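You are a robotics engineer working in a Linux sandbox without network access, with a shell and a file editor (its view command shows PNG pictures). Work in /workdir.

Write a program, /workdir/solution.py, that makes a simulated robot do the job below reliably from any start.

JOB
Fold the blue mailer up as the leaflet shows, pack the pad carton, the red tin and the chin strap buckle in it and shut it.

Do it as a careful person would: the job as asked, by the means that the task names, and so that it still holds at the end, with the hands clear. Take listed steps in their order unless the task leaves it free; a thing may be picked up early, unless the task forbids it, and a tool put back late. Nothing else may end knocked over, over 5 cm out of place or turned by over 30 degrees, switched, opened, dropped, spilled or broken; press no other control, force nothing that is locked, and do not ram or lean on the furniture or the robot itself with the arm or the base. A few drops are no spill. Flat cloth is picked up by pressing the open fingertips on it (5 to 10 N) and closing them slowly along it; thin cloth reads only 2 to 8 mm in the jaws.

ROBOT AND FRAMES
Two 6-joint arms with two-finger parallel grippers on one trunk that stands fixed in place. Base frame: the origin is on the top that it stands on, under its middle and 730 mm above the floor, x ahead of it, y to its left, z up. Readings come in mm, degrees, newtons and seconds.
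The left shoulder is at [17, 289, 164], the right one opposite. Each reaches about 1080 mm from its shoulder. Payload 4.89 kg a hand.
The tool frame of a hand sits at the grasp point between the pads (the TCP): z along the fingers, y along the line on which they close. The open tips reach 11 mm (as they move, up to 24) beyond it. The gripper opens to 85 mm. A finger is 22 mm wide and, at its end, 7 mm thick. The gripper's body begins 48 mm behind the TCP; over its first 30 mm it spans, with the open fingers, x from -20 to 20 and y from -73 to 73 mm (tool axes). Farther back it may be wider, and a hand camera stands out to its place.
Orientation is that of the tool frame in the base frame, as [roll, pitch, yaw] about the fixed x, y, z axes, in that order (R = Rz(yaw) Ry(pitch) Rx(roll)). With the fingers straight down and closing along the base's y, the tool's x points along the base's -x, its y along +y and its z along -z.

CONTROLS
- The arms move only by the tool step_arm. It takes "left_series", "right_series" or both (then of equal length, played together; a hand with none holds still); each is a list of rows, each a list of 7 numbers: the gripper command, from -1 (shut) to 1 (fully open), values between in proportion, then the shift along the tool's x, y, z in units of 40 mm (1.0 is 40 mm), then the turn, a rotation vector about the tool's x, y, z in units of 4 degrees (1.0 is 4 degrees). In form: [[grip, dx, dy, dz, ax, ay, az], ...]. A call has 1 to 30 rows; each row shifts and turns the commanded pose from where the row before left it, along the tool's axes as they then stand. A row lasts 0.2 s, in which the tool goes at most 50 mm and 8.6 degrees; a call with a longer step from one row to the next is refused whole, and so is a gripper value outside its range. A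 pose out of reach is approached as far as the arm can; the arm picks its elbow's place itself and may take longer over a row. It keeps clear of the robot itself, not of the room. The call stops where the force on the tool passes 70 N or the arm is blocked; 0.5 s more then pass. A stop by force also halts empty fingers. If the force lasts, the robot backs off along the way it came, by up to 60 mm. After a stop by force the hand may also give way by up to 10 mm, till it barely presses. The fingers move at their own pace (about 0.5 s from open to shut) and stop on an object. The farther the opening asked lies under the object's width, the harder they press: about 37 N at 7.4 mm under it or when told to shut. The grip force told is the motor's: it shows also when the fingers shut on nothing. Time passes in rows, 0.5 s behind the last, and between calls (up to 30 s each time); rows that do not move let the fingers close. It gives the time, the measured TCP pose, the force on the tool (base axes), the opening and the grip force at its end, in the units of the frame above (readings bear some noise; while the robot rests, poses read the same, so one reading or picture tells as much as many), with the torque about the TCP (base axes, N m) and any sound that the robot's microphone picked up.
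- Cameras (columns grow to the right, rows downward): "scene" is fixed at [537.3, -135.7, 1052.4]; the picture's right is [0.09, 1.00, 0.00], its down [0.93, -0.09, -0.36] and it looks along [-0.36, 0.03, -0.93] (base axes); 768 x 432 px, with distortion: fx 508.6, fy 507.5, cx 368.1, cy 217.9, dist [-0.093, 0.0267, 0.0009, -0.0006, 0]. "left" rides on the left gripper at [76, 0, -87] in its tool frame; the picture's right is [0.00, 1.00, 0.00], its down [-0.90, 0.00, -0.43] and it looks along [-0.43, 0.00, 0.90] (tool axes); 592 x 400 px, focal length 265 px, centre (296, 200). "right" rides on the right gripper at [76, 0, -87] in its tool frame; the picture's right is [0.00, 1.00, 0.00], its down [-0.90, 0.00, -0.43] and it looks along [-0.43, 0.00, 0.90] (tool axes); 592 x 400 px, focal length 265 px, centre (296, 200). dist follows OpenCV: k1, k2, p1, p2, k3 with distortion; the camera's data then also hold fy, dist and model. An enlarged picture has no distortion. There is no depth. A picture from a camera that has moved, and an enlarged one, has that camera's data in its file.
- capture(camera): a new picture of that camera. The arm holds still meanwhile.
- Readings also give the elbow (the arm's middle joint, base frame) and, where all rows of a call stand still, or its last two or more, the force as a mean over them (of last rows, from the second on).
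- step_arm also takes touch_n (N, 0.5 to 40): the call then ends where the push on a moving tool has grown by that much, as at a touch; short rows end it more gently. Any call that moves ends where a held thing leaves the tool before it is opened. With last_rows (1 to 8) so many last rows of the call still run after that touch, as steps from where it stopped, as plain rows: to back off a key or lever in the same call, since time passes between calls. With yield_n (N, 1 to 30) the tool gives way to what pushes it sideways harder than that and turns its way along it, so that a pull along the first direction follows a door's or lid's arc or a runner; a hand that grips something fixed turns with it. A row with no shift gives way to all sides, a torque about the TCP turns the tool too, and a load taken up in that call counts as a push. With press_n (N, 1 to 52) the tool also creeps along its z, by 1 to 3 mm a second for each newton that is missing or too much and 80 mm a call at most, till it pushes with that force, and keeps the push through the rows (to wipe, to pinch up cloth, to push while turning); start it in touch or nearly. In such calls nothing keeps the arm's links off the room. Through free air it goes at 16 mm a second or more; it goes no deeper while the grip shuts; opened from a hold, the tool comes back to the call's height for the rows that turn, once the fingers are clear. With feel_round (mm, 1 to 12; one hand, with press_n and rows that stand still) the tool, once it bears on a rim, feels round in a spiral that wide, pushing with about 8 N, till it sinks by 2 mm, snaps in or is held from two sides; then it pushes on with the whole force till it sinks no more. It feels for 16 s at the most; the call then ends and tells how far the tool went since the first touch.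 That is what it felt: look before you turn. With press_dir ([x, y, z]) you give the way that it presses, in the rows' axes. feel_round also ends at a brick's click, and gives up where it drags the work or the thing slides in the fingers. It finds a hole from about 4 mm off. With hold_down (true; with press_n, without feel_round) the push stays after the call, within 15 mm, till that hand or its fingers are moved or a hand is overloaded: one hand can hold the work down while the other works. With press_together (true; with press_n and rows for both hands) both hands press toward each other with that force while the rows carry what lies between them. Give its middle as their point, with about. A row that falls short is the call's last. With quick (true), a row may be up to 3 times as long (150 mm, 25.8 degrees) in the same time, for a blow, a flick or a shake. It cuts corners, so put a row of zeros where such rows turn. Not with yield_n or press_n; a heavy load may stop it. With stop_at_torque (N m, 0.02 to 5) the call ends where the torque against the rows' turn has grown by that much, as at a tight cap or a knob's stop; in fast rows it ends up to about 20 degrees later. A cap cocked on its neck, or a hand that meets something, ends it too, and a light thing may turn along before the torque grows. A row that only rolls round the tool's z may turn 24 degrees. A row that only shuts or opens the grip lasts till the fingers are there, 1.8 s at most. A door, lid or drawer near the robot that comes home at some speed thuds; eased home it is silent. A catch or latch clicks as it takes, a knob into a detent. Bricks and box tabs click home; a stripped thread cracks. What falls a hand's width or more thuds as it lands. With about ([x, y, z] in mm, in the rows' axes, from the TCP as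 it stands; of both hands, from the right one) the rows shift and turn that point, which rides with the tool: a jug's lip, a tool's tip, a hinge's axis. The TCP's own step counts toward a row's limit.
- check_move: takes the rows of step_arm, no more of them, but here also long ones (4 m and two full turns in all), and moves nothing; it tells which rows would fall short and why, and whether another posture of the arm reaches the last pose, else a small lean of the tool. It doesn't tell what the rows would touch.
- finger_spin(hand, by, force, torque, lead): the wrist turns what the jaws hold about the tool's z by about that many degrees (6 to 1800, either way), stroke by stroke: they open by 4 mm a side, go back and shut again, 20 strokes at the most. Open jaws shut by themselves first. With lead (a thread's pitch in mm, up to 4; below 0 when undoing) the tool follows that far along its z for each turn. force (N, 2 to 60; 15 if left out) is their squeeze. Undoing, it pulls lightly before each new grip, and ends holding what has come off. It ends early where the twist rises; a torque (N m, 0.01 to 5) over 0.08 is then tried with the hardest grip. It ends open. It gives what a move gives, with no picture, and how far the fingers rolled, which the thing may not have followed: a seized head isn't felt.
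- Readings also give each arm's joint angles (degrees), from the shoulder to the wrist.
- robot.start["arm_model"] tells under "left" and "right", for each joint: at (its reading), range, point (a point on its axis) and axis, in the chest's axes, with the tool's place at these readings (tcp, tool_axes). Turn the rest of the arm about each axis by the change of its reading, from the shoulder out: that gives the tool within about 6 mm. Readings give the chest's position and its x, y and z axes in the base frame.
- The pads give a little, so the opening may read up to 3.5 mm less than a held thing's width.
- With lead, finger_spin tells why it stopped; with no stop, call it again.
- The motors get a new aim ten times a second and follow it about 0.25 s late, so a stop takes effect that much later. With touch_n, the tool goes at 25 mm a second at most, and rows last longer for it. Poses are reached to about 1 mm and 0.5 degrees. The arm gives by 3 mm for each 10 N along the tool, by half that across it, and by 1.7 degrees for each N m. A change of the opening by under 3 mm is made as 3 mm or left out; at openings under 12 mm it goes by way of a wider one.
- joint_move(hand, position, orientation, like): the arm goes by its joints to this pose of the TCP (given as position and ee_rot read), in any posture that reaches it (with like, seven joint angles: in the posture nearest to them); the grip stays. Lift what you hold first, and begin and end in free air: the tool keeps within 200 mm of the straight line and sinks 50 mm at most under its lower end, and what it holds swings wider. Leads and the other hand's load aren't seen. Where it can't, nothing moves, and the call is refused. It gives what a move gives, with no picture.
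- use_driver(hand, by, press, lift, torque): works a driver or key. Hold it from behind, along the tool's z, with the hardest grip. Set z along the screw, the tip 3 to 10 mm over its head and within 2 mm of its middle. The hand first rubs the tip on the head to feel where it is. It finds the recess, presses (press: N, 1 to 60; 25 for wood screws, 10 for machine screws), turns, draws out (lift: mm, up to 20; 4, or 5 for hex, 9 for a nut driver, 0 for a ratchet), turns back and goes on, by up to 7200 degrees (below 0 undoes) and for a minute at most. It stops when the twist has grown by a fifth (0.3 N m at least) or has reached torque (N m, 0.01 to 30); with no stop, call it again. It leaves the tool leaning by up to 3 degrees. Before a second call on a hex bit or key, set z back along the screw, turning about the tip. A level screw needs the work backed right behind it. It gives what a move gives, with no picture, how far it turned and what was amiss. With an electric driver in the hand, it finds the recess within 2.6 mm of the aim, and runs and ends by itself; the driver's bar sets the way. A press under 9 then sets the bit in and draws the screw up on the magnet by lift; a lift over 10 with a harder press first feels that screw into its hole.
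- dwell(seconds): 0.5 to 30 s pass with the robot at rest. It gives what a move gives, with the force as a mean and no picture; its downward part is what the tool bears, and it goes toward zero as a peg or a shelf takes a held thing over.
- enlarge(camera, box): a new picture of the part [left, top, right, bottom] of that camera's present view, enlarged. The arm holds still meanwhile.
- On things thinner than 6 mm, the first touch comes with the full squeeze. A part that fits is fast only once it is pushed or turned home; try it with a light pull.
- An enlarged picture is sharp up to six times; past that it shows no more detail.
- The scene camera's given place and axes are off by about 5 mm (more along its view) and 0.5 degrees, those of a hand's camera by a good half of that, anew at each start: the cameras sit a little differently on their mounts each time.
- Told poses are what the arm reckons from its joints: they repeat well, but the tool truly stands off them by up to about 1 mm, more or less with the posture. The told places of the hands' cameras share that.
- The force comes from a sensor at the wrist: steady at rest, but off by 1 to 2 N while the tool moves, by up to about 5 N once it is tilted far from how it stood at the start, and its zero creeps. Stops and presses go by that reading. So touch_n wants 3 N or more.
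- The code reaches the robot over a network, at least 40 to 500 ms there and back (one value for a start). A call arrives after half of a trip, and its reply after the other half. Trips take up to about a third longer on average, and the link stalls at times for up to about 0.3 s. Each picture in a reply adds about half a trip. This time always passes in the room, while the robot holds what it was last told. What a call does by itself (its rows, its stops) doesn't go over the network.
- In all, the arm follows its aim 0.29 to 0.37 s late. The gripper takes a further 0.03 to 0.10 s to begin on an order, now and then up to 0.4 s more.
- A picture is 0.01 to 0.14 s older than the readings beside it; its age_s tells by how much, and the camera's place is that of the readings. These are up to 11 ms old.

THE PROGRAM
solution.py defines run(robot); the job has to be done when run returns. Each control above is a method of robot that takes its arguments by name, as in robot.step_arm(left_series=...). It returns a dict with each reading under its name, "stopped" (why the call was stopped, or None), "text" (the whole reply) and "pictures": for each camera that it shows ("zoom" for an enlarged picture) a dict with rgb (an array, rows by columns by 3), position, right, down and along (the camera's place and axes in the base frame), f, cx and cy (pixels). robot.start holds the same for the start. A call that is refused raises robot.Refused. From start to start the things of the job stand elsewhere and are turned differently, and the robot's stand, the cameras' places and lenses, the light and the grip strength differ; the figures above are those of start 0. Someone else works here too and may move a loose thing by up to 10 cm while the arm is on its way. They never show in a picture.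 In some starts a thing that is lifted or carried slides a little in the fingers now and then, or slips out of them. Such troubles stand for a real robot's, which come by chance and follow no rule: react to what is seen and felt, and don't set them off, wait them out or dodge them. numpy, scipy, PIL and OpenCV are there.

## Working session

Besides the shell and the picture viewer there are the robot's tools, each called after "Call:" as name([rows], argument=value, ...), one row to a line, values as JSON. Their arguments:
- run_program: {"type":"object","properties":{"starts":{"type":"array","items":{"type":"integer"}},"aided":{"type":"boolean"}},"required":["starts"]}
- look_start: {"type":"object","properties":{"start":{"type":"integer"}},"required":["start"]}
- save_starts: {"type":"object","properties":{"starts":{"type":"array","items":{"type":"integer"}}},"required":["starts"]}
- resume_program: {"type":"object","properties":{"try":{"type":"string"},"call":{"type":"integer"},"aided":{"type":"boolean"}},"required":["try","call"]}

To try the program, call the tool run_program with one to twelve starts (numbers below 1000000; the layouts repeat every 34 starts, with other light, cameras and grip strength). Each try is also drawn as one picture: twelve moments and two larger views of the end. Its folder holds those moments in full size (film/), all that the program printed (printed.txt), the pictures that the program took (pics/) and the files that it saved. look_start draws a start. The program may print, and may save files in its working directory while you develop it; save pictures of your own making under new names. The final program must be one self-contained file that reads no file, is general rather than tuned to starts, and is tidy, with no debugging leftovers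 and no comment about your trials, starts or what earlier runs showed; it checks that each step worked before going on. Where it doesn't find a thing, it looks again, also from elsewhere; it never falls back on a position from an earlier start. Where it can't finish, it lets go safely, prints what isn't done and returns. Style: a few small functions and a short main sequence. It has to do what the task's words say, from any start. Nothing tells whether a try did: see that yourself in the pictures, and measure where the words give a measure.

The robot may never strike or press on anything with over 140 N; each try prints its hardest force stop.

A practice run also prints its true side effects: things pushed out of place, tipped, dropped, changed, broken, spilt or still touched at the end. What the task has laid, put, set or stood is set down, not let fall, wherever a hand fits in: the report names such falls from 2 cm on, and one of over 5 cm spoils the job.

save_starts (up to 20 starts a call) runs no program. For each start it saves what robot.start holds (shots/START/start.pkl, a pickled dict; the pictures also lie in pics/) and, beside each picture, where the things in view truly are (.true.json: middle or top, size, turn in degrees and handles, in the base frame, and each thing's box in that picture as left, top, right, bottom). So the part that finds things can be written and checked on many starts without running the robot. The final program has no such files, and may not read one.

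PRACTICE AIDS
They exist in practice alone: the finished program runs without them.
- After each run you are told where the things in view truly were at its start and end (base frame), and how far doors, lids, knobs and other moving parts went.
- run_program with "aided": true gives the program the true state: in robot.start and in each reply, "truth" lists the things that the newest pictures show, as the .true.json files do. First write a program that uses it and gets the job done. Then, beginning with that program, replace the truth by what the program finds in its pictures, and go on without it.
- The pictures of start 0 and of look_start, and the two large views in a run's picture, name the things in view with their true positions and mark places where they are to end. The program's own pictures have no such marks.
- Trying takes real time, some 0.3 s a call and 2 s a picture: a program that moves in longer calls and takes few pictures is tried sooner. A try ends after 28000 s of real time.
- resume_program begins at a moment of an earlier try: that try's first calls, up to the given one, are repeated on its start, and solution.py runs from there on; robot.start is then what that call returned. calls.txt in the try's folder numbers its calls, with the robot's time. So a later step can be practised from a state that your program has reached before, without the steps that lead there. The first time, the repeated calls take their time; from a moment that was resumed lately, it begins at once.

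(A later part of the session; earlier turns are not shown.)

```bash
cd /workdir; ls dev; wc -l dev/*.py solution.py; cat dev/b.sh; cat dev/q.sh; cat dev/p.sh
```

```text
b.sh
base.py
dbg.py
dry.py
dsum.sh
e10.py
e11.py
e12.py
e5.py
e6.py
e7.py
e8.py
e9.py
fold.py
items.py
kin.py
lid.py
main.py
model.py
off.py
old
p.sh
q.sh
see.py
sweep.py
tile.py
   167 dev/base.py
    70 dev/dbg.py
    87 dev/dry.py
    39 dev/e10.py
     5 dev/e11.py
    19 dev/e12.py
    17 dev/e5.py
    20 dev/e6.py
     6 dev/e7.py
    26 dev/e8.py
    17 dev/e9.py
   327 dev/fold.py
   326 dev/items.py
    38 dev/kin.py
    77 dev/lid.py
    67 dev/main.py
    63 dev/model.py
    37 dev/off.py
   252 dev/see.py
    16 dev/sweep.py
    14 dev/tile.py
  1349 solution.py
  3039 total
#!/bin/bash
cd /workdir/dev; cat base.py model.py see.py items.py fold.py lid.py dbg.py $1.py > /workdir/solution.py; python3 -m py_compile /workdir/solution.py
#!/bin/bash
# short report of a run: dev/q.sh 046
for r in /workdir/runs/$1*; do echo "--- $(basename $r)"; /workdir/dev/p.sh 260 $r | grep -E "${2:-PRINT|STOP|NOTE|mv None|in box at.*\[ ?-?[0-9]{1,2}\.[0-9]? +-?[0-9]{1,2}\.|real}" | sed -E 's/; the commanded pose.*//; s/\(the readings are from after the stop\)//' | cut -c1-${3:-170}; done
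#!/bin/bash
d=${2:-$(ls -dt /workdir/runs/*/ | head -1)}; cat $(find $d -name log.txt) | sed -E 's/ (l|r)[ITOW]=-?1\b//g; s/ tilt 0//; s/ g0\.0//g; s/\.0( |\])/\1/g; s/ (l|r)(BE|FE|O)=(89|90)//g; s/ (l|r)(I|T)=(8[6-9]|9[0-4])//g' | cut -c1-${1:-220}; basename $d; date
```

```bash
cd /workdir; cat dev/base.py dev/model.py dev/main.py dev/dbg.py
```

```text
import re

import numpy as np
import cv2
from scipy.optimize import least_squares, minimize
from scipy.spatial.distance import cdist
from scipy.spatial.transform import Rotation

A = np.array
X, Y, Z = np.eye(3)
HANDS = ('left', 'right')
HIGH = 250
DOWN = np.diag([-1., 1., -1.])
SIGN = {'left': 1, 'right': -1}
SHOULDER = {hand: A([60., 420 * sign, 164]) for hand, sign in SIGN.items()}


class Failed(Exception):
    """A step did not work."""


def unit(v):
    return A(v, float) / np.linalg.norm(v)


def rot(axis, deg):
    return Rotation.from_rotvec(unit(axis) * np.radians(deg)).as_matrix()


def cos(deg):
    return np.cos(np.radians(deg))


def sin(deg):
    return np.sin(np.radians(deg))


def tool(z, x):
    """Tool axes with the fingers along z and the camera towards x."""
    z = unit(z)
    x = unit(x - z * np.dot(x, z))
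    return np.column_stack([x, np.cross(z, x), z])


def lean(towards, deg, camera):
    """Fingers down, camera as given, then the hand tilted to one side."""
    return rot(np.cross(Z, towards), deg) @ tool(-Z, camera)


def tip_length(gap):
    """How far the fingertips reach beyond the TCP at this opening."""
    return np.sqrt(57.5 ** 2 - (gap / 2 - 5.7) ** 2) - 33


def other(hand):
    return HANDS[hand == 'left']


def bearing(hand, tip, R):
    """The direction of the arm's plane, in degrees."""
    x, y, _ = tip - 260 * R[:, 2] - SHOULDER[hand]
    return np.degrees(np.arctan2(y, x) + SIGN[hand] * np.arcsin(min(134 / np.hypot(x, y), 1)))


def wrap(angle, middle=0):
    return (angle - middle + 180) % 360 - 180 + middle


def split(hand, tip, R):
    """Tilt vector and spin of the tool, the spin within the wrist's range."""
    axis = np.cross(-Z, R[:, 2])
    tilt = axis / max(np.linalg.norm(axis), 1e-9) * np.arccos(np.clip(-R[2, 2], -1, 1))
    x = Rotation.from_rotvec(-tilt).apply(R[:, 0])
    spin = wrap(np.degrees(np.arctan2(-x[1], -x[0])), bearing(hand, tip, R))
    return A([tilt[0], tilt[1], np.radians(spin)])


def join(angles):
    return (Rotation.from_rotvec([*angles[:2], 0]) * Rotation.from_rotvec([0, 0, angles[2]])).as_matrix() @ DOWN


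class Arms:
    """Moves the hands along waypoints (fingertip position, axes, opening)."""

    def __init__(self, robot):
        self.robot = robot
        self.now = robot.start
        self.gap = {h: min(self.opening(h), 85) for h in HANDS}
        self.aim = {h: self.tcp(h) for h in HANDS}
        self.pressed, self.laden, self.gripping, self.clicks = set(), set(), {}, 0
        self.mount = {h: np.zeros(6) for h in HANDS}

    def tcp(self, hand):
        R = Rotation.from_euler('xyz', self.now[hand + '_ee_rot'], degrees=True).as_matrix()
        return A(self.now[hand + '_position'], float), R

    def tip(self, hand):
        p, R = self.tcp(hand)
        return p + R[:, 2] * tip_length(self.opening(hand))

    def opening(self, hand):
        return self.now[hand + '_finger_gap']

    def here(self, hand, shift=(0, 0, 0), gap=None):
        """The waypoint last aimed at, shifted or with another opening."""
        p, R = self.aim[hand]
        return p + R[:, 2] * tip_length(self.gap[hand]) + shift, R, self.gap[hand] if gap is None else gap

    def path(self, hand, way, mm, deg):
        """The waypoints cut into steps, as TCP poses with their openings."""
        p, R = self.aim[hand]
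        steps = []
        for tip, R1, gap in way:
            tip0 = p + R[:, 2] * tip_length(gap)
            a0, a1 = split(hand, tip0, R), split(hand, tip, R1)
            turn = np.degrees(np.linalg.norm(a1 - a0))
            n = int(max(np.linalg.norm(tip - tip0) / mm, turn / deg) - 1e-3) + 1
            for t in np.arange(1, n + 1) / n:
                R = join(a0 + (a1 - a0) * t)
                p = tip0 + (tip - tip0) * t - R[:, 2] * tip_length(gap)
                steps.append((p, R, gap))
        return steps

    def rows(self, hand, steps):
        rows = []
        for q, Q, gap in steps:
            p, R = self.aim[hand]
            turn = Rotation.from_matrix(R.T @ Q).as_rotvec(degrees=True)
            rows.append([float(v) for v in (gap / 42.5 - 1, *R.T @ (q - p) / 40, *turn / 4)])
            self.aim[hand], self.gap[hand] = (q, Q), gap
        return rows

    def sync(self, *hands):
        self.aim.update({h: self.tcp(h) for h in hands})

    def move(self, ways, mm=42, deg=7.5, **options):
        """Plays the ways of one or both hands; a stop that was not asked for fails."""
        paths = {h: self.path(h, way, mm, deg) for h, way in ways.items()}
        n = max(map(len, paths.values()))
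        for i in range(0, n, 30):
            series = {h + '_series': self.rows(h, (path + path[-1:] * n)[i:min(i + 30, n)]) for h, path in paths.items()}
            self.now = self.robot.step_arm(**series, **options)
            self.clicks += str(self.now.get('heard')).count('click')
            stopped = self.now['stopped'] or ('out of reach' in self.now['text'] and 'a pose is out of reach')
            if stopped or 'press_n' in options:
                self.sync(*ways)
            if stopped and 'left the tool' in stopped and ('press_n' in options or not self.gripping.keys() & ways):
                row = i + int(re.search(r'row (\d+)', stopped).group(1)) - 1
                rest = {h: [(p + R[:, 2] * tip_length(gap), R, gap) for p, R, gap in path[row:] or path[-1:]]
                        for h, path in paths.items()}
                return self.move(rest, mm, deg, **options)
            if stopped and 'as was asked' in stopped:
                return True
            if stopped:
                raise Failed(stopped)
        return False

    def go(self, hand, *way, **options):
        return self.move({hand: way}, **options)

    def press(self, hand, direction, newtons, *way, **options):
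        along = self.aim[hand][1].T @ unit(direction)
        self.pressed.add(hand)
        return self.go(hand, *way, press_n=newtons, press_dir=along.tolist(), **options)

    def wait(self, seconds):
        self.now = self.robot.dwell(seconds=seconds)


def blank():
    """The flat mailer's panels as name: (parent, outline); an outline's last side is its crease."""
    both = lambda half: half + [(-u, v) for u, v in half[::-1]]
    panels = {'base': (None, both([(93.3, -56.5), (93.3, 56.5)])),
              'front': ('base', both([(-90, -56.5), (-90, -119)])),
              'back': ('base', both([(90, 56.5), (90, 118.7)])),
              'lid': ('back', both([(82.4, 118.7), (82.4, 229.5)])),
              'tuck': ('lid', both([(78, 229.5), (78, 264), (75, 275), (67, 283), (56, 286)]))}
    ear = [(90, 60), (143, 60), (143, 99.5), (118, 114.5), (90, 116)]
    wing = [(82.4 + p, 118.7 + s) for p, s in ((0, 3), (15, 8), (30, 19), (42, 33), (54, 50), (54, 84.5), (0, 103.5))]
    for side in (-1, 1):
        half = {'front ear': ('front', [(u, -v) for u, v in ear[::-1]]), 'back ear': ('back', ear), 'wing': ('lid', wing),
                'outer': ('base', [(93.3, -58), (156.3, -58), (156.3, 58), (93.3, 58)]),
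                'ridge': (('outer', side), [(156.3, -54), (163.2, -54), (163.2, 54), (156.3, 54)]),
                'inner': (('ridge', side), [(163.2, -54), (225, -51), (225, 51), (163.2, 54)])}
        panels.update({(name, side): (parent, [(side * u, v) for u, v in outline[::side]]) for name, (parent, outline) in half.items()})
    return {name: (parent, A([(u, v, 1.5) for u, v in outline])) for name, (parent, outline) in panels.items()}


def slab(outline):
    """A panel as a solid: its planes' normals and offsets, and which of them are blue rather than cut."""
    ends = np.roll(outline, -1, 0)
    normals = A([unit(np.cross(side, Z)) for side in ends - outline])
    beside = ((outline + ends) / 2 + normals)[:, :2]
    joined = [any(cv2.pointPolygonTest(o[:, :2].astype('f4'), tuple(p), False) > 0 for _, o in PANELS.values()) for p in beside]
    return np.vstack([normals, Z, -Z]), A([*np.sum(normals * outline, 1), 3, 0]), A(joined + [True, True])


def rims():
    """Points along the sides of both faces of all panels, with the side's direction and the panel's number."""
    found = []
    for number, (_, outline) in enumerate(PANELS.values()):
        for a, b in zip(outline, np.roll(outline, -1, 0)):
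            n = int(np.linalg.norm(b - a) / 7)
            found += [[*a + (b - a) * (i + .5) / n + face * Z, *unit(b - a), number] for i in range(n) for face in (-1.5, 1.5)]
    found = A(found)
    return found[:, :3], found[:, 3:6], found[:, 6].astype(int)


PANELS = blank()
SLABS = [slab(outline) for _, outline in PANELS.values()]
RIM, ALONG, OWNER = rims()


def frames(centre, yaw, angles):
    """The panels' turns and shifts from the flat blank's frame to the base frame."""
    out = {None: (rot(Z, yaw), A([centre[0], centre[1], 0.]))}
    for name, (parent, outline) in PANELS.items():
        R, t = out[parent]
        turn = rot(outline[-1] - outline[0], -angles.get(name, 0))
        out[name] = R @ turn, t + R @ (outline[0] - turn @ outline[0])
    return [A([out[name][i] for name in PANELS]) for i in (0, 1)]


def outlines(centre, yaw, angles):
    return [outline @ R.T + t for (_, outline), R, t in zip(PANELS.values(), *frames(centre, yaw, angles))]


def rim_points(box, shift=0, angles=None):
    Rs, ts = frames(box.c, box.yaw, angles or box.angles)
    return np.einsum('nij,nj->ni', Rs[OWNER], RIM + shift) + ts[OWNER]


EARS, ROLL = ('front ear', 'back ear'), ('outer', 'ridge', 'inner')


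def find_things(arms, box, items):
    for again in range(3):
        views = survey(arms, again)
        find_blank(box, views)
        _, agrees = fit(box, views, list(arms.mount.values()))
        log('survey',agrees.mean(),len(agrees),box.c,box.yaw,*arms.mount.values())
        if agrees.sum() > max(.45 * len(agrees), 100):
            box.place(box.c, wrap(box.yaw, 90))
            box.edge = find_edge(views)
            return [search(arms, box, item, views) for item in items]
        for mount in arms.mount.values():
            mount[:] = 0
    raise Failed('the mailer is nowhere to be seen')


def fold(arms, box, action, side, angles):
    """Makes a fold, again if need be, till pictures show the creases at these angles."""
    for _ in range(3):
        attempt(arms, action, box, side)
        if persist(arms, folded, box, box.hand(side), angles):
            return
    raise Failed('the fold does not show')


def parts(names, side, angle):
    return {(name, side): angle for name in names}


def pair(name, angle):
    return {(name, side): angle for side in (-1, 1)}


def run(robot):
    robot=Spy(robot)
    arms, box = Arms(robot), Box()
    items = [Item('pad carton', 80, 48, (80, 48, 17), 'white', 'orange', (22, 0, 49)),
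             Item('red tin', 44, 44, (44, 44, 17), 'red', 'red', (-25, 25, -52)),
             Item('chin strap buckle', 67, 37, (62, 30, 13), 'black', 'orange', (-11, -8, -11))]
    steps = [('finding the things', find_things, items),
             ('clearing the way', clear_way, items),
             ('raising the front wall', fold, raise_front, -1, {'front': 84, **pair('front ear', -9)}),
             ('raising the back wall', fold, raise_back, 1, {'back': 84, **pair('back ear', -10)}),
             *[('turning ears in', fold, fold_ears, side, {'front': 77, 'back': 77, **parts(EARS, side, 84)}) for side in (1, -1)],
             ('rolling a side wall in', fold, fold_side, -1, {'front': 88, 'back': 88, **parts(EARS + ROLL, -1, 90)}),
             ('rolling a side wall in', fold, fold_side, 1, {'front': 90, 'back': 90, 'lid': -1, **parts(EARS + ROLL, 1, 90)}),
             *[(f'packing the {item.name}', pack, item, items[i + 1:]) for i, item in enumerate(items)],
             ('folding a wing', fold, fold_wing, -1, {('wing', -1): 91}),
             ('folding the tuck', fold, fold_tuck, 1, {'tuck': 67}),
             ('folding a wing', fold, fold_wing, 1, {('wing', 1): 91}),
             ('shutting the lid', fold, shut_lid, 1, {'front': 90, 'lid': 90, 'tuck': 90, **pair('wing', 90)})]
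    for i, (name, step, *arguments) in enumerate(steps):
        try:
            log('==',name)
            step(arms, box, *arguments)
        except (Failed, robot.Refused) as error:
            recover(arms)
            print(f'Stopped: {error}. Not done:', ', '.join(name for name, *_ in steps[i:]))
            return
    for hand in HANDS:
        stand_off(arms, hand)
    print('The mailer is folded, packed and shut.')
    log('real',time.time()-robot.t0,arms.now['t'])

# ---------------- development helpers
import time,json
np.set_printoptions(suppress=True,precision=1,linewidth=200)
def log(*a):
    with open('log.txt','a') as f: print(*a,file=f)
def fm(v): return '['+' '.join(f'{x:.1f}' for x in v)+']'
def short(n):
    n=n[12:]
    for a,b in(('left ','l'),('right ','r'),('front ear','FE'),('back ear','BE'),('outer wall','O'),('wall top','T'),('inner wall','I'),('lid wing','W'),('front wall','F'),('back wall','B')): n=n.replace(a,b)
    return n
class Spy:
    def __init__(s,robot):
        s.r=robot; s.start=robot.start; s.Refused=robot.Refused; s.T={}; s.n=0; s.note(robot.start); s.t0=time.time()
    def note(s,r):
        s.last=r.get('truth') or []
        for t in s.last:
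            o=s.T.get(t['name'])
            if o and not t['name'].startswith('blue mailer ') and np.linalg.norm(A(o['centre'])-t['centre'])>6: log('  MOVED',s.n,t['name'],o['centre'],o.get('yaw'),'->',t['centre'],t.get('yaw'),t.get('tilt'))
            s.T[t['name']]=t
    def __getattr__(s,k):
        def f(**kw):
            r=getattr(s.r,k)(**kw); s.n+=1; s.note(r)
            if k in('capture','enlarge') and s.last:
                with open('truth.txt','a') as fh: print(json.dumps([s.n,s.last]),file=fh)
            if r.get('stopped') and 'as was asked' not in r['stopped']: log('  STOP',s.n,r['stopped'][:140])
            if r.get('heard'): log('  HEARD',s.n,r['heard'])
            for l in r['text'].split('\n'):
                if l and k!='check_move' and l.split(':')[0].strip() not in r and not l.startswith('stopped') and k not in('capture','enlarge') or 'sound' in l or 'out of reach' in l: log('  NOTE',s.n,l[:200])
            return r
        return f
    def parts(s):
        o=[];m=''
        for t in s.last:
            if t['name']=='blue mailer': m=f"M{fm(t['centre'])} {t['yaw']} tilt {t['tilt']}"
            elif t['name'].startswith('blue') and 'now' in t and abs(t['now'])>.6: o.append(f"{short(t['name'])}={t['now']:.0f}")
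        return m+' '+' '.join(sorted(o))
_print=print
def print(*a,**k):
    _print(*a,**k)
    if not k: log('PRINT',*a)
def lookinfo(arms,box,hand,moved,angles=None,before=None):
    m=[t for t in arms.robot.last if t['name']=='blue mailer']; e=''
    if m: m=m[0]; e=f"err {fm(box.c[:2]-m['centre'][:2])} {wrap(2*(box.yaw-m['yaw']))/2:.1f}"
    else: e=f'{fm(box.c[:2])} {box.yaw:.1f}'
    if angles:
        after=box.angles; P=rim_points(box); o=[]
        for n in angles:
            box.angles={**after,n:after[n]+30}; ch=(np.linalg.norm(rim_points(box)-P,axis=1)>10)[box.numbers]
            if ch.any(): o.append(f"{n if isinstance(n,str) else ''.join(w[0] for w in n[0].split())}={box.seen[n]:.0f}:{box.agrees[ch].sum()}/{ch.sum()}")
        box.angles=after; e+=' '+' '.join(o)
    log(f"#{arms.robot.n} {'CHECK' if angles else 'LOOK'} {hand[0]} t={arms.now['t']:.0f} mv {moved and round(moved,1)} {box.agrees.mean():.2f}/{len(box.agrees)} {e} |",arms.robot.parts())
def show(arms,box,tag,hs='lr'):
    log(f"#{arms.robot.n} {tag} t={arms.now['t']:.0f}",*[f"{h[0]}{fm(box.R.T@(arms.tip(h)-box.c))} F{fm(box.R.T@A(arms.now[h+'_contact_force']))} g{arms.now[h+'_finger_gap']:.1f}" for h in HANDS if h[0] in hs],'|',arms.robot.parts())
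def snap(arms,box,cam='scene',P=(0,20,50),w=260):
    rb=arms.robot
    if cam=='scene':
        if not hasattr(box,'cam'): box.cam=rb.start.get('pictures',{}).get('scene') or rb.capture(camera='scene')['pictures']['scene']
        p=box.cam; d=box.c+box.R@A(P,float)-p['position']; z=d@p['along']
        u,v=p['cx']+p['f']*(d@p['right'])/z,p['cy']+p['f']*(d@p['down'])/z
        hh=w*432/768; l=int(max(0,min(768-w,u-w/2))); t=int(max(0,min(432-hh,v-hh/2)))
        rb.enlarge(camera='scene',box=[l,t,int(l+w),int(t+hh)])
    else: rb.capture(camera=cam)
    log(f'#{rb.n} snap',rb.parts())
def true_frame(arms,box):
    rb=arms.robot
    if not any(t['name']=='blue mailer' for t in rb.last): rb.capture(camera='scene')
    m=rb.T['blue mailer']; box.c=A([*m['centre'][:2],0.]); yaw=m['yaw']
    if abs((yaw-box.yaw+180)%360-180)>90: yaw+=180
    box.place(box.c,yaw)
```

```bash
cd /workdir; cat dev/see.py dev/fold.py
```

```text
def ramp(value, zero, one):
    return np.clip((value - zero) / (one - zero), 0, 1)


class View:
    """A hand camera's picture. The mount's error, a shift (mm) and a turn (degrees), is shared by a hand's pictures."""

    def __init__(self, picture, gap, mount):
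        self.rgb = cv2.GaussianBlur(picture['rgb'].astype('f4'), (0, 0), .6)
        self.position, self.f, self.middle = A(picture['position']), picture['f'], A([picture['cx'], picture['cy']]) - .5
        self.axes, self.mount = A([picture[way] for way in ('right', 'down', 'along')]).T, mount
        row, column = np.indices(self.rgb.shape[:2])
        aside = np.abs(column - self.middle[0])
        self.clear = ((row < 218 + .42 * np.maximum(aside - 110, 0)) | (aside < gap - 18) & (row < 300)).astype('f4')
        red, green, blue = np.moveaxis(self.rgb + 4, 2, 0)
        self.cool, warm, light = (blue - red) / (blue + red), (red - green) / (red + green), red + green + blue
        wood = ((self.cool < -.04) & (self.cool > -.33) & (light > 120)).astype('f4') + 1e-3
        local = lambda image: cv2.blur(image * wood, (151, 151)) / cv2.blur(wood, (151, 151))
        tint, light, yellow = self.cool - local(self.cool), light / local(light), (green - blue) / (green + blue)
        self.blue = ramp(self.cool, .13, .21)
        self.red = ramp(warm, .05, .1) * ramp(warm - 1.5 * yellow, .04, .12)
        self.orange = ramp(tint, -.08, -.16) * ramp(warm - local(warm), .04, .1) * (1 - self.red)
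        self.white = np.maximum(self.orange, ramp(tint, .025, .06) * ramp(light, .45, .65) * (1 - self.blue))
        self.black = np.maximum(self.orange, ramp(tint, .02, .07) * ramp(light, .95, .72) * (1 - self.blue))

    def eye(self):
        return self.position + self.axes @ self.mount[:3]

    def turn(self):
        return self.axes @ Rotation.from_rotvec(self.mount[3:], degrees=True).as_matrix()

    def pixels(self, points):
        d = (points - self.eye()) @ self.turn()
        return self.middle + self.f * d[..., :2] / np.maximum(d[..., 2:], 1)

    def rays(self, pixels):
        return np.insert((pixels - self.middle) / self.f, 2, 1, axis=-1) @ self.turn().T

    def read(self, image, pixels):
        return cv2.remap(image.astype('f4'), pixels.astype('f4'), None, cv2.INTER_LINEAR)

    def plan(self, image, grid):
        """An image of this view laid on a grid of points, and where it is seen at all."""
        pixels = self.pixels(grid)
        return self.read(image, pixels), self.read(self.clear, pixels) > .99

    def shadow(self, points, z):
        """The places at height z that these points hide."""
        eye = self.eye()
        return eye + (points - eye) * (eye[2] - z) / np.maximum(eye[2] - points[:, 2:], 60)


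def grid(x0, x1, y0, y1, z, step):
    x, y = np.meshgrid(np.arange(x0, x1, step), np.arange(y0, y1, step))
    return np.dstack([x, y, x * 0 + z])


def match(shade, points, shapes, yaws, ring, weight=1):
    """Score, place and yaw at which the shapes cover the shade best, with none of it in a ring round them."""
    step, found = points[0, 1, 0] - points[0, 0, 0], []
    for yaw in yaws:
        polygons = [polygon[:, :2] / step for polygon in shapes(yaw)]
        size = int(max(np.abs(polygon).max() for polygon in polygons) + ring / step + 2)
        inside = np.zeros((2 * size + 1,) * 2, np.uint8)
        for polygon in polygons:
            cv2.fillConvexPoly(inside, cv2.convexHull(np.round((polygon + size) * 16).astype(np.int32)), 1, shift=4)
        around = (cv2.distanceTransform(1 - inside, cv2.DIST_L2, 3) <= ring / step) & (inside == 0)
        kernel = cv2.GaussianBlur((inside / inside.sum() - around / around.sum()).astype('f4'), (0, 0), 1.5)
        _, score, _, (i, j) = cv2.minMaxLoc(cv2.filter2D(shade.astype('f4'), -1, kernel) * weight)
        found.append((score, yaw, points[j, i, :2]))
    score, yaw, place = max(found, key=lambda entry: entry[0])
    return score, place, yaw


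def mosaic(views, shade, points):
    """The mean of the views' shades on the grid; a neutral value where none sees it."""
    plans = [view.plan(shade(view), points) for view in views]
    return (sum(plan * seen for plan, seen in plans) + .003) / (sum(seen for _, seen in plans) + .01)


def render(view, pixels, box):
    """The number of the panel that should show at each pixel, and whether it is blue there."""
    rays = view.rays(pixels)
    depth, panel, blue = (np.full(rays.shape[:-1], nothing) for nothing in (np.inf, -1, False))
    for number, ((normals, offsets, printed), R, t) in enumerate(zip(SLABS, *frames(box.c, box.yaw, box.angles))):
        slope = rays @ R @ normals.T + 1e-12
        reach = (offsets - normals @ ((view.eye() - t) @ R)) / slope
        enter = np.where(slope < 0, reach, 0)
        hit = enter.max(-1) < np.minimum(np.where(slope > 0, reach, np.inf).min(-1), depth)
        depth[hit], panel[hit], blue[hit] = enter[hit].max(-1), number, printed[enter[hit].argmax(-1)]
    return panel, blue


def visible_rim(view, box):
    """The rim points at which the blue should end in a view: their numbers, their pixels and the ways out there."""
    pixels, ahead = view.pixels(rim_points(box)), view.pixels(rim_points(box, ALONG))
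    out = (ahead - pixels)[:, ::-1] * [1, -1] / (np.linalg.norm(ahead - pixels, axis=1, keepdims=True) + 1e-9)
    panel, blue = render(view, pixels[:, None] + out[:, None] * [[-3], [-.3], [.3], [3]], box)
    flip = ~blue[:, 1]
    out[flip], blue[flip] = -out[flip], blue[flip, ::-1]
    good = blue[:, 0] & blue[:, 1] & ~blue[:, 2] & (panel[:, 1:3] == OWNER[:, None]).any(1)
    good &= (view.read(view.clear, pixels[:, None] + out[:, None] * [[-4], [4]]) > .99).all(1)
    return np.flatnonzero(good), pixels[good], out[good]


def rim_offsets(view, pixels, out, reach):
    """How far out from each pixel the nearest end of the blue lies; nan where there is none within reach."""
    if not len(pixels):
        return np.zeros(0)
    offsets = np.arange(-reach - 2, reach + 2.1, .5)
    line = pixels[:, None] + out[:, None] * offsets[:, None]
    blue = view.read(view.blue, line) > .5
    drop = np.maximum(-np.gradient(view.read(view.rgb[..., 2] - view.rgb[..., 0], line), axis=1), 0) ** 2
    ends = blue[:, :-4] & blue[:, 2:-2] & blue[:, 3:-1] & ~blue[:, 4:]
    nearest = np.where(ends, np.abs(offsets[4:]), 99).argmin(1)
    drop *= np.abs(offsets - offsets[4:][nearest, None]) < 2.1
    return np.where(ends.any(1), drop @ offsets / (drop.sum(1) + 1e-6), np.nan)


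def fit(box, views, mounts=(), reaches=(12, 8, 5, 3, 2)):
    """Fits the box's place, its loose creases (those not at 0 or 90) and the mounts given to the edges seen.
    Gives the numbers of the rim points that should show and whether they do."""
    names = [name for name in box.angles if box.angles[name] % 90]
    x = start = np.hstack([box.c[:2], box.yaw, [box.angles[name] for name in names], *mounts])
    sure = np.hstack([[.03] * 3, [.15] * len(names), [.3, .3, .3, 2, 2, 2] * len(mounts)])
    def misses(x):
        box.place(x[:2], x[2])
        box.angles.update(zip(names, x[3:]))
        for mount, values in zip(mounts, x[3 + len(names):].reshape(-1, 6)):
            mount[:] = values
        points = rim_points(box)
        return np.hstack([np.sum((view.pixels(points[numbers]) - pixels) * out, 1) - offset
                          for view, (numbers, pixels, out), offset in zip(views, marks, offsets)])
    def costs(x):
        miss = np.nan_to_num(misses(x)) * 3 / reach
        return np.hstack([np.sign(miss) * np.sqrt(np.log1p(miss ** 2)), (x - start) * sure])
    for reach in reaches:
        marks = [visible_rim(view, box) for view in views]
        offsets = [rim_offsets(view, pixels, out, reach) for view, (_, pixels, out) in zip(views, marks)]
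        x = least_squares(costs, x, max_nfev=12).x
        agrees = np.abs(misses(x)) < 1.5
    return np.hstack([numbers for numbers, _, _ in marks]), agrees


def picture(arms, hand):
    return View(arms.robot.capture(camera=hand)['pictures'][hand], arms.opening(hand), arms.mount[hand])


def survey(arms, again=0):
    """Pictures of the whole table from both hands, each from several sides; from other places each time again."""
    arms.move({hand: [above(arms.here(hand), 380), (A([430, SIGN[hand] * 250 - 40, 380]), DOWN, 85)] for hand in HANDS})
    views = []
    for hand, sign in SIGN.items():
        for x, y, z, heading, tilt in ((290, 190, 300, -90, 15), (310, 60, 180, 180, 0), (260, 60, 250, 90, 0), (400, 220, 330, 15, 20)):
            pose = grip((x + 12 * again, sign * (y - 15 * again) - 40, max(z, 280) if again else z, sign * heading, tilt), 85)
            arms.go(hand, pose, pose)
            views.append(picture(arms, hand))
    return views


def cover_blue(box, view):
    """Moves the box to where its silhouette roughly covers the blue in a view."""
    gain = cv2.resize((view.blue - .5) * view.clear, None, fx=.25, fy=.25, interpolation=cv2.INTER_AREA)
    def loss(x):
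        covered = np.zeros(gain.shape, np.uint8)
        for outline in outlines(x[:2], x[2], box.angles):
            cv2.fillConvexPoly(covered, np.int32(view.pixels(outline) * 4), 1, shift=4)
        return -gain[covered > 0].sum()
    x = A([*box.c[:2], box.yaw])
    for size in (1, .4):
        x = minimize(loss, x, method='Nelder-Mead', options={'initial_simplex': x + size * np.eye(4, 3) * [50, 50, 20], 'xatol': .5, 'fatol': 9}).x
    box.place(x[:2], x[2])


def refit(box, view):
    """Fits the box to one view, from afar if need be; gives how far it has moved, or None if it does not show."""
    centre, yaw, angles = box.c, box.yaw, box.angles
    for afar in (False, True):
        if afar:
            cover_blue(box, view)
        box.angles = dict(angles)
        box.numbers, box.agrees = fit(box, [view])
        box.seen, box.angles = box.angles, angles
        if box.agrees.sum() > max(.4 * len(box.agrees), 25):
            return np.linalg.norm(box.c - centre) + 2 * abs(box.yaw - yaw)
        box.place(centre, yaw)


def view_box(arms, box, hand, v, z, tilt=0):
    """A picture of the box from above. The other hand stands off unless it is holding the box."""
    if other(hand) not in arms.pressed:
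        stand_off(arms, other(hand))
    rise(arms, hand)
    pose = roomiest(hand, box, [box.at([box.side(hand) * 60, v - back, z], lean(Y, tilt, rot(Z, turn) @ -Y), 85)
                                for back in (0, 35, 70, 110) for turn in (0, -20, 20)], 5)
    arms.go(hand, pose, pose)
    return picture(arms, hand)


def look(arms, box, hand):
    """Fits the box anew and gives the picture. Fails if the box is being held in a wrong place."""
    for v, up in ((25, 0), (25, 0), (0, 60), (45, 40), (25, 0)):
        view = view_box(arms, box, hand, v, HIGH + up)
        moved = refit(box, view)
        lookinfo(arms,box,hand,moved)
        if moved is not None and moved < 20:
            return view
        if moved is not None and other(hand) in arms.pressed:
            break
    raise Failed('the mailer is not where it should be')


def stands(box, name):
    """Whether the last fit found a crease at its angle, and the edges of the panels that it carries."""
    turned = rim_points(box, angles={**box.angles, name: box.angles[name] + 30})
    agrees = box.agrees[np.linalg.norm(turned - rim_points(box), axis=1)[box.numbers] > 10]
    return abs(box.seen[name] - box.angles[name]) < 15 and (len(agrees) < 6 or agrees.mean() > .55)


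def folded(arms, box, hand, angles):
    """Whether a picture shows the creases at these angles; if so, the box takes them over."""
    stand_off(arms, hand)
    stand_off(arms, other(hand))
    centre, yaw, before = box.c, box.yaw, box.angles
    for pose in ((110, 200, 35), (90, 220, 25)) if angles.get('lid') == 90 else ((25, HIGH), (45, HIGH + 30)):
        view = view_box(arms, box, hand, *pose)
        box.angles = {**before, **angles}
        moved = refit(box, view)
        lookinfo(arms,box,hand,moved,angles,before)
        if moved is not None and box.agrees.mean() > .65 and all(stands(box, name) for name in angles if angles[name] > 0):
            return True
        box.angles = before
        box.place(centre, yaw)
    look(arms, box, hand)
    return False


def find_blank(box, views):
    points = grid(-250, 560, -550, 500, 3, 5)
    score, place, yaw = match(mosaic(views, lambda view: view.blue, points), points,
                              lambda yaw: outlines((0, 0), yaw, {}), range(0, 360, 3), 20)
    box.place(place, yaw)
    return score


def find_edge(views):
    """The x of the table's far edge."""
    points = grid(280, 500, -400, 400, 0, 2)
    cool = mosaic(views, lambda view: np.minimum(view.cool, .08), points)
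    return points[0, np.median(cool[:, 6:] - cool[:, :-6], 0).argmax() + 3, 0]


class Box:
    """The mailer's frame: x along the front wall, y towards the lid."""

    def __init__(self):
        self.angles = {}
        self.place((0, 0), 0)

    def place(self, centre, yaw):
        self.c, self.yaw, self.R = A([centre[0], centre[1], 0.]), yaw, rot(Z, yaw)

    def at(self, tip, R, gap=0):
        return self.c + self.R @ A(tip, float), self.R @ R, gap

    def stand(self, lid=False):
        """The folding place, where the flat lid overhangs the table, or the place for work on the lid."""
        return A([self.edge - 90, -50] if lid else [self.edge - 77, -60])

    def hand(self, side):
        return HANDS[int(side * self.R[1, 0] < 0)]

    def side(self, hand):
        return 1 if hand == self.hand(1) else -1


def wall(end, angle):
    """Foot, direction upwards and inner normal of the front (-1) or back (1) wall."""
    return A([0, end * 56.5, 1.5]), end * Y * cos(angle) + Z * sin(angle), Z * cos(angle) - end * Y * sin(angle)


def against(point, push, R):
    """The place of shut fingertips that push on a point of a panel."""
    return point - push * (np.abs(push @ R[:, :2]) @ [11, 7.5]), R


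def above(point, height):
    return A([point[0][0], point[0][1], height]), *point[1:]


def drawn_back(point, mm):
    return point[0] - point[1][:, 2] * mm, *point[1:]


def leave(arms, hand, *shifts):
    """Takes a pressing hand off its work, into free air."""
    arms.go(hand, *[arms.here(hand, shift) for shift in shifts], mm=20)
    arms.sync(hand)
    arms.pressed.discard(hand)


def let_go(arms, hand, gap=25):
    """Opens the fingers and draws back: by the way that the hand came, if it has taken the front wall."""
    arms.sync(hand)
    arms.pressed.discard(hand)
    arms.laden.discard(hand)
    shifts = [[0, 0, 0]] * 3 + arms.gripping.pop(hand, [[0, 0, -70]])
    arms.go(hand, *[arms.here(hand, arms.aim[hand][1] @ shift, gap) for shift in shifts], mm=20)


def release(arms, hand):
    if hand in arms.gripping:
        let_go(arms, hand)
    if hand in arms.pressed:
        leave(arms, hand, 30 * Z)


def rise(arms, hand):
    """Goes straight up, clear of the lid, and puts the hand upright."""
    release(arms, hand)
    tip, R, gap = above(arms.here(hand), HIGH)
    if arms.here(hand)[0][2] < HIGH - 5:
        arms.go(hand, (tip, join(split(hand, tip, R) * Z), gap))


def stand_off(arms, hand):
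    place = A([460, 300, HIGH] if hand == 'left' else [430, -320, HIGH])
    if np.linalg.norm(arms.here(hand)[0] - place) > 5:
        rise(arms, hand)
        arms.go(hand, (place, DOWN, 0))


def recover(arms):
    """After a mishap: sets down what a hand carries, lets go and draws both hands back."""
    for hand in HANDS:
        for _ in range(3):
            try:
                arms.sync(hand)
                if hand in arms.laden and arms.opening(hand) > 25:
                    arms.go(hand, above(arms.here(hand), 3), mm=5, touch_n=5)
                if arms.here(hand)[0][2] < HIGH - 5:
                    let_go(arms, hand, min(arms.opening(hand) + 15, 85))
                rise(arms, hand)
                break
            except Failed as error:
                print(f'Drawing the {hand} hand back: {error}')


def attempt(arms, action, *arguments):
    """Gives what an action gives, or None, with the hands drawn back, if it is interrupted."""
    try:
        return action(arms, *arguments)
    except Failed as error:
        print(f'Interrupted: {error}')
        recover(arms)


def persist(arms, action, *arguments):
    """Gives what an action gives, at the second go if the first is interrupted."""
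    result = attempt(arms, lambda *given: [action(*given)], *arguments)
    return result[0] if result else action(arms, *arguments)


def travel(arms, hand, goal, height):
    """Up, across and down to 15 mm short of the goal, the rest slowly."""
    release(arms, hand)
    here = arms.here(hand)
    arms.go(hand, above(here, max(height, here[0][2])), above(goal, max(height, goal[0][2])), above(goal, goal[0][2] + 15))
    arms.sync(hand)
    arms.go(hand, goal, mm=6)


def hold(arms, hand, point, newtons, height=100):
    """Keeps the box down with shut fingertips on a point."""
    travel(arms, hand, point, max(height, arms.here(hand)[0][2]))
    arms.press(hand, -Z, newtons, *[arms.here(hand)] * 5, hold_down=True)


def front_grip(box, side, slant):
    """The place and axes of a grip on the front wall, slanting to one side but keeping off a folded wing."""
    foot, up, _ = wall(-1, np.clip(box.angles['front'], 86, 89))
    aside = 12 if ('wing', side) in box.angles else 28
    return foot + side * aside * X + (34 if slant else 30) * up, tool(-up - side * X * slant, side * X)


def take_front(arms, box, side, slant=.45):
    hand, (tip, R) = box.hand(side), front_grip(box, side, slant)
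    shifts = A([[0, -30, 48], [0, -5, 42], [0, 0, 0]] if ('wing', side) in box.angles else [-55 * R[:, 2], [0, 0, 0]])
    travel(arms, hand, box.at(tip + shifts[0], R, 38), max(100, arms.here(hand)[0][2]))
    arms.go(hand, *[box.at(tip + shift, R, 38) for shift in shifts[1:]], mm=20)
    arms.gripping[hand] = list(shifts[::-1] @ R)
    arms.go(hand, *[box.at(tip, R)] * 3)
    show(arms,box,'gripped',hand[0])
    if not 1.2 < arms.opening(hand) < 6:
        raise Failed('the front wall is not in the fingers')


def turn_box(arms, box, hand, place, yaw, slant=.45):
    """Takes the box by its front wall, slides it to a place and turns it there."""
    side, way = box.side(hand), []
    take_front(arms, box, side, slant)
    for angle in np.linspace(box.yaw, yaw, 2 + int(abs(yaw - box.yaw) / 15)):
        box.place(place, angle)
        way.append(box.at(*front_grip(box, side, slant)))
    arms.go(hand, *way, mm=22, deg=5.5)


def settle(arms, box):
    """Brings the box to the folding place unless it stands there."""
    for _ in range(4):
        if np.linalg.norm(box.c[:2] - box.stand() - [4, 0]) < 12 and abs(box.yaw + 72) < 6:
            return
        stand_off(arms, 'left')
        turn_box(arms, box, 'right', box.stand(), -72, 0)
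        look(arms, box, 'right')
    raise Failed('the mailer is not at the folding place')


def pry(arms, box, hand, u):
    """Lifts the flat front wall by a fingertip pushed against its cut edge."""
    travel(arms, hand, box.at([u, -138, 3.5], tool(-Z, Y)), 100)
    arms.go(hand, arms.here(hand, -7 * Z), mm=.7, touch_n=4)
    arms.go(hand, arms.here(hand, .4 * Z), arms.here(hand, box.R @ [0, 4, .4]), mm=4)
    arms.press(hand, box.R @ Y, 14, *[arms.here(hand)] * 7)
    up = lambda angle: box.R @ wall(-1, angle)[1]
    for a in range(0, 75, 15):
        arms.press(hand, -up(a + 5), 14, *[arms.here(hand, 62.5 * (up(b) - up(a))) for b in range(a + 3, a + 16, 3)])
    show(arms,box,'pry',hand[0])
    if arms.tip(hand)[2] < 25:
        raise Failed('the front wall has slipped off the finger')
    box.angles = {'front': 45}
    leave(arms, hand, box.R @ [0, -20, 8], box.R @ [0, -55, -5])


def sweep(box, hinge, flat, up, reach, R):
    """The fingertips' waypoint on a panel's outer face, by its angle and a distance from it."""
    def at(angle, off=0):
        out, push = flat * cos(angle) + up * sin(angle), up * cos(angle) - flat * sin(angle)
        return box.at(*against(hinge + reach * out - (1.5 + off) * push, push, R(angle)))
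    return at


def overfold(arms, hand, at, first, top, last):
    """Folds a panel well past its place, so that it springs back to it."""
    arms.go(hand, *[at(a) for a in np.linspace(first, top, int((top - first) / 8))], mm=15)
    arms.wait(5)
    arms.go(hand, *[at(a) for a in np.linspace(top, last, int((top - last) / 10))], mm=15)


def raise_front(arms, box, side):
    hand = box.hand(side)
    def pin(u, v, tilt):
        points = [box.at([-side * u, v, 8], lean(ahead * Y - side * X, tilt, -side * X)) for ahead in (.35, -.2, -.8)]
        return roomiest(other(hand), box, points, 15)
    stand_off(arms, hand)
    hold(arms, other(hand), pin(35, 15, 18), 48)
    look(arms, box, hand)
    if 'front' not in box.angles:
        pry(arms, box, hand, side * 27)
    hold(arms, other(hand), pin(65, 38, 15), 35, 30)
    R = tool(-wall(-1, 55)[1], Y)
    arms.go(hand, *[box.at([side * 40, -135, z], R) for z in (arms.here(hand)[0][2], 20)])
    overfold(arms, hand, sweep(box, A([side * 40, -56.5, 1.5]), -Y, Z, 48, lambda angle: R), 40, 155, 65)
    arms.go(hand, box.at([side * 40, -115, 60], R))


def raise_back(arms, box, side):
    """Reaches under the lid where it overhangs the table and swings the back wall up."""
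    settle(arms, box)
    hand = box.hand(side)
    def at(angle, u, off=0):
        foot, up, inward = wall(1, angle)
        R = tool(-wall(1, min(angle - 47, 50))[1] - .55 * X, X)
        return box.at(*against(foot + u * X + np.interp(angle, [0, 50], [62, 45]) * up - (1.5 + off) * inward, inward, R))
    arms.go(hand, box.at([220, 120, 130], tool(-Z, X)))
    hold(arms, other(hand), box.at([-50, -22, 8], lean(-X, 15, -X)), 35)
    arms.go(hand, box.at([260, 170, -20], tool(-wall(1, -10)[1] - .55 * X, X)), at(0, 200, 45), at(0, 40, 45), at(0, 40, 15))
    arms.go(hand, *[at(a, 40 - a / 2.5) for a in range(0, 91, 15)], mm=10)
    arms.wait(2)
    arms.go(hand, *[at(a, 5) for a in (70, 50, 30)], at(30, -40), mm=12)
    hold(arms, other(hand), box.at([-190, 0, 8], lean(1.5 * Y - X, 20, -X)), 45)
    overfold(arms, hand, lambda a: at(a, -40), 45, 160, 65)
    arms.go(hand, at(65, -40, 40), at(90, 220, 70))


def fold_ears(arms, box, side):
    settle(arms, box)
    hand = box.hand(side)
    stand_off(arms, hand)
    hold(arms, other(hand), box.at([-side * 45, -8, 8], lean(-side * X, 15, -side * X)), 46)
    look(arms, box, hand)
    for end, room in ((-1, 26), (1, 14)):
        foot, up, inward = wall(end, 85)
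        def R(angle):
            out = side * X if end < 0 else rot(-side * Z, np.clip(angle, 0, 90)) @ X * side
            return tool(-Z - side * X * .18 - out * (0 if end < 0 else np.interp(angle, [15, 80], [.45, .2])), out)
        at = sweep(box, foot + side * 90 * X + 36 * up, side * X, inward, 38, R)
        travel(arms, hand, drawn_back(at(-15, room), 60), 100)
        arms.go(hand, at(-15, room))
        overfold(arms, hand, at, -15, 152, 70)
        arms.go(hand, drawn_back(at(70), 60))


def tilt_side(arms, box, side):
    """Takes the front wall and tips the box over, so that the table creases an outer side wall. Keeps hold of it."""
    hand, hinge, (point, R) = box.hand(-side), A([side * 93.3, 0, 1.5]), front_grip(box, -side, .45)
    def at(angle):
        turn = rot(Y, side * angle)
        return box.at(hinge + turn @ (point - hinge) + [-side * angle, 0, min(angle / 3, 3)], turn @ R)
    take_front(arms, box, -side)
    arms.go(hand, *[at(a) for a in np.linspace(5, 62, 12)], mm=15, deg=5)
    arms.wait(3)
    arms.go(hand, *[at(a) for a in (55, 45, 35, 25, 15, 9, 5, 2, 0)], mm=15, deg=5)
    arms.press(hand, -Z, 15, *[arms.here(hand)] * 5, hold_down=True)


def nudge_back(arms, box, side):
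    """Pushes the back wall upright by a wing, so that the side wall passes its ear."""
    hand = box.hand(side)
    at = sweep(box, A([side * 128, 56.5, 1.5]), Y, Z, 128, lambda angle: tool(-Z, side * X))
    travel(arms, hand, at(90, 69), 230)
    arms.go(hand, at(87), at(87), mm=12)
    arms.go(hand, at(90, 30), above(at(90, 30), 230))


def raise_side(arms, box, side):
    """Stands the side flap up and creases it along the top of the wall."""
    hand = box.hand(side)
    def at(u, z, tilt=14):
        R = lean(side * X, tilt, -side * X)
        return box.at(A([side * u, 0, z]) - R[:, 0] * 11, R)
    travel(arms, hand, at(228, 35, 8), 130)
    arms.go(hand, *[at(*p) for p in ((203, 45), (182, 77), (155, 98), (123, 111), (96, 112), (97, 82), (78, 79), (62, 75), (55, 69))], mm=12)
    arms.go(hand, at(100, 100, 8), at(180, 100, 0))


def roll_side(arms, box, side):
    """Rolls the inner wall over the ears with one finger while the other backs the outer wall."""
    hand = box.hand(side)
    def at(u, z, tilt=0, gap=45):
        R = lean(side * X, tilt, -Y)
        return box.at(A([side * u, 0, z]) - R[:, 1] * np.sign(R[0, 1]) * side * gap / 2, R, gap)
    arms.go(hand, at(230, 80))
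    arms.go(hand, at(192, 72, 12), at(150, 58, 22), at(125, 55, 22), at(97, 55, 22), mm=12)
    arms.go(hand, at(96, 52), at(96, 28), mm=4, deg=3)
    arms.go(hand, *[at(95.5, z, 0, gap) for z, gap in ((28, 35), (19, 30), (11, 25), (11, 17), (12, 10)) for _ in range(2)])
    arms.go(hand, arms.here(hand, gap=0)); show(arms,box,'pinched',hand[0])
    arms.press(hand, -Z, 42, *[arms.here(hand)] * 8); show(arms,box,'rolled',hand[0])
    let_go(arms, hand)
    arms.go(hand, above(arms.here(hand), 90))


def press_ridge(arms, box, side, v, newtons):
    hand, at = box.hand(side), lambda z: box.at([side * 89, v, z], tool(-Z, -Y))
    arms.go(hand, at(90), at(90))
    arms.go(hand, at(72), mm=6)
    arms.press(hand, -Z, newtons, *[arms.here(hand)] * 10); show(arms,box,'ridge',hand[0])
    leave(arms, hand, 30 * Z)


def fold_side(arms, box, side):
    """Rolls a side wall in and presses on it till both of its tabs have clicked."""
    settle(arms, box)
    hand, clicks = box.hand(side), arms.clicks
    stand_off(arms, hand)
    tilt_side(arms, box, side)
    box.angles = {**box.angles, ('outer', side): 29}
    look(arms, box, hand)
    if side < 0:
        nudge_back(arms, box, side)
        look(arms, box, hand)
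    raise_side(arms, box, side)
    roll_side(arms, box, side)
    for v, newtons in ((0, 18), (-22, 28), (15, 28)):
        press_ridge(arms, box, side, v, newtons)
        if arms.clicks >= clicks + 2:
            break
```

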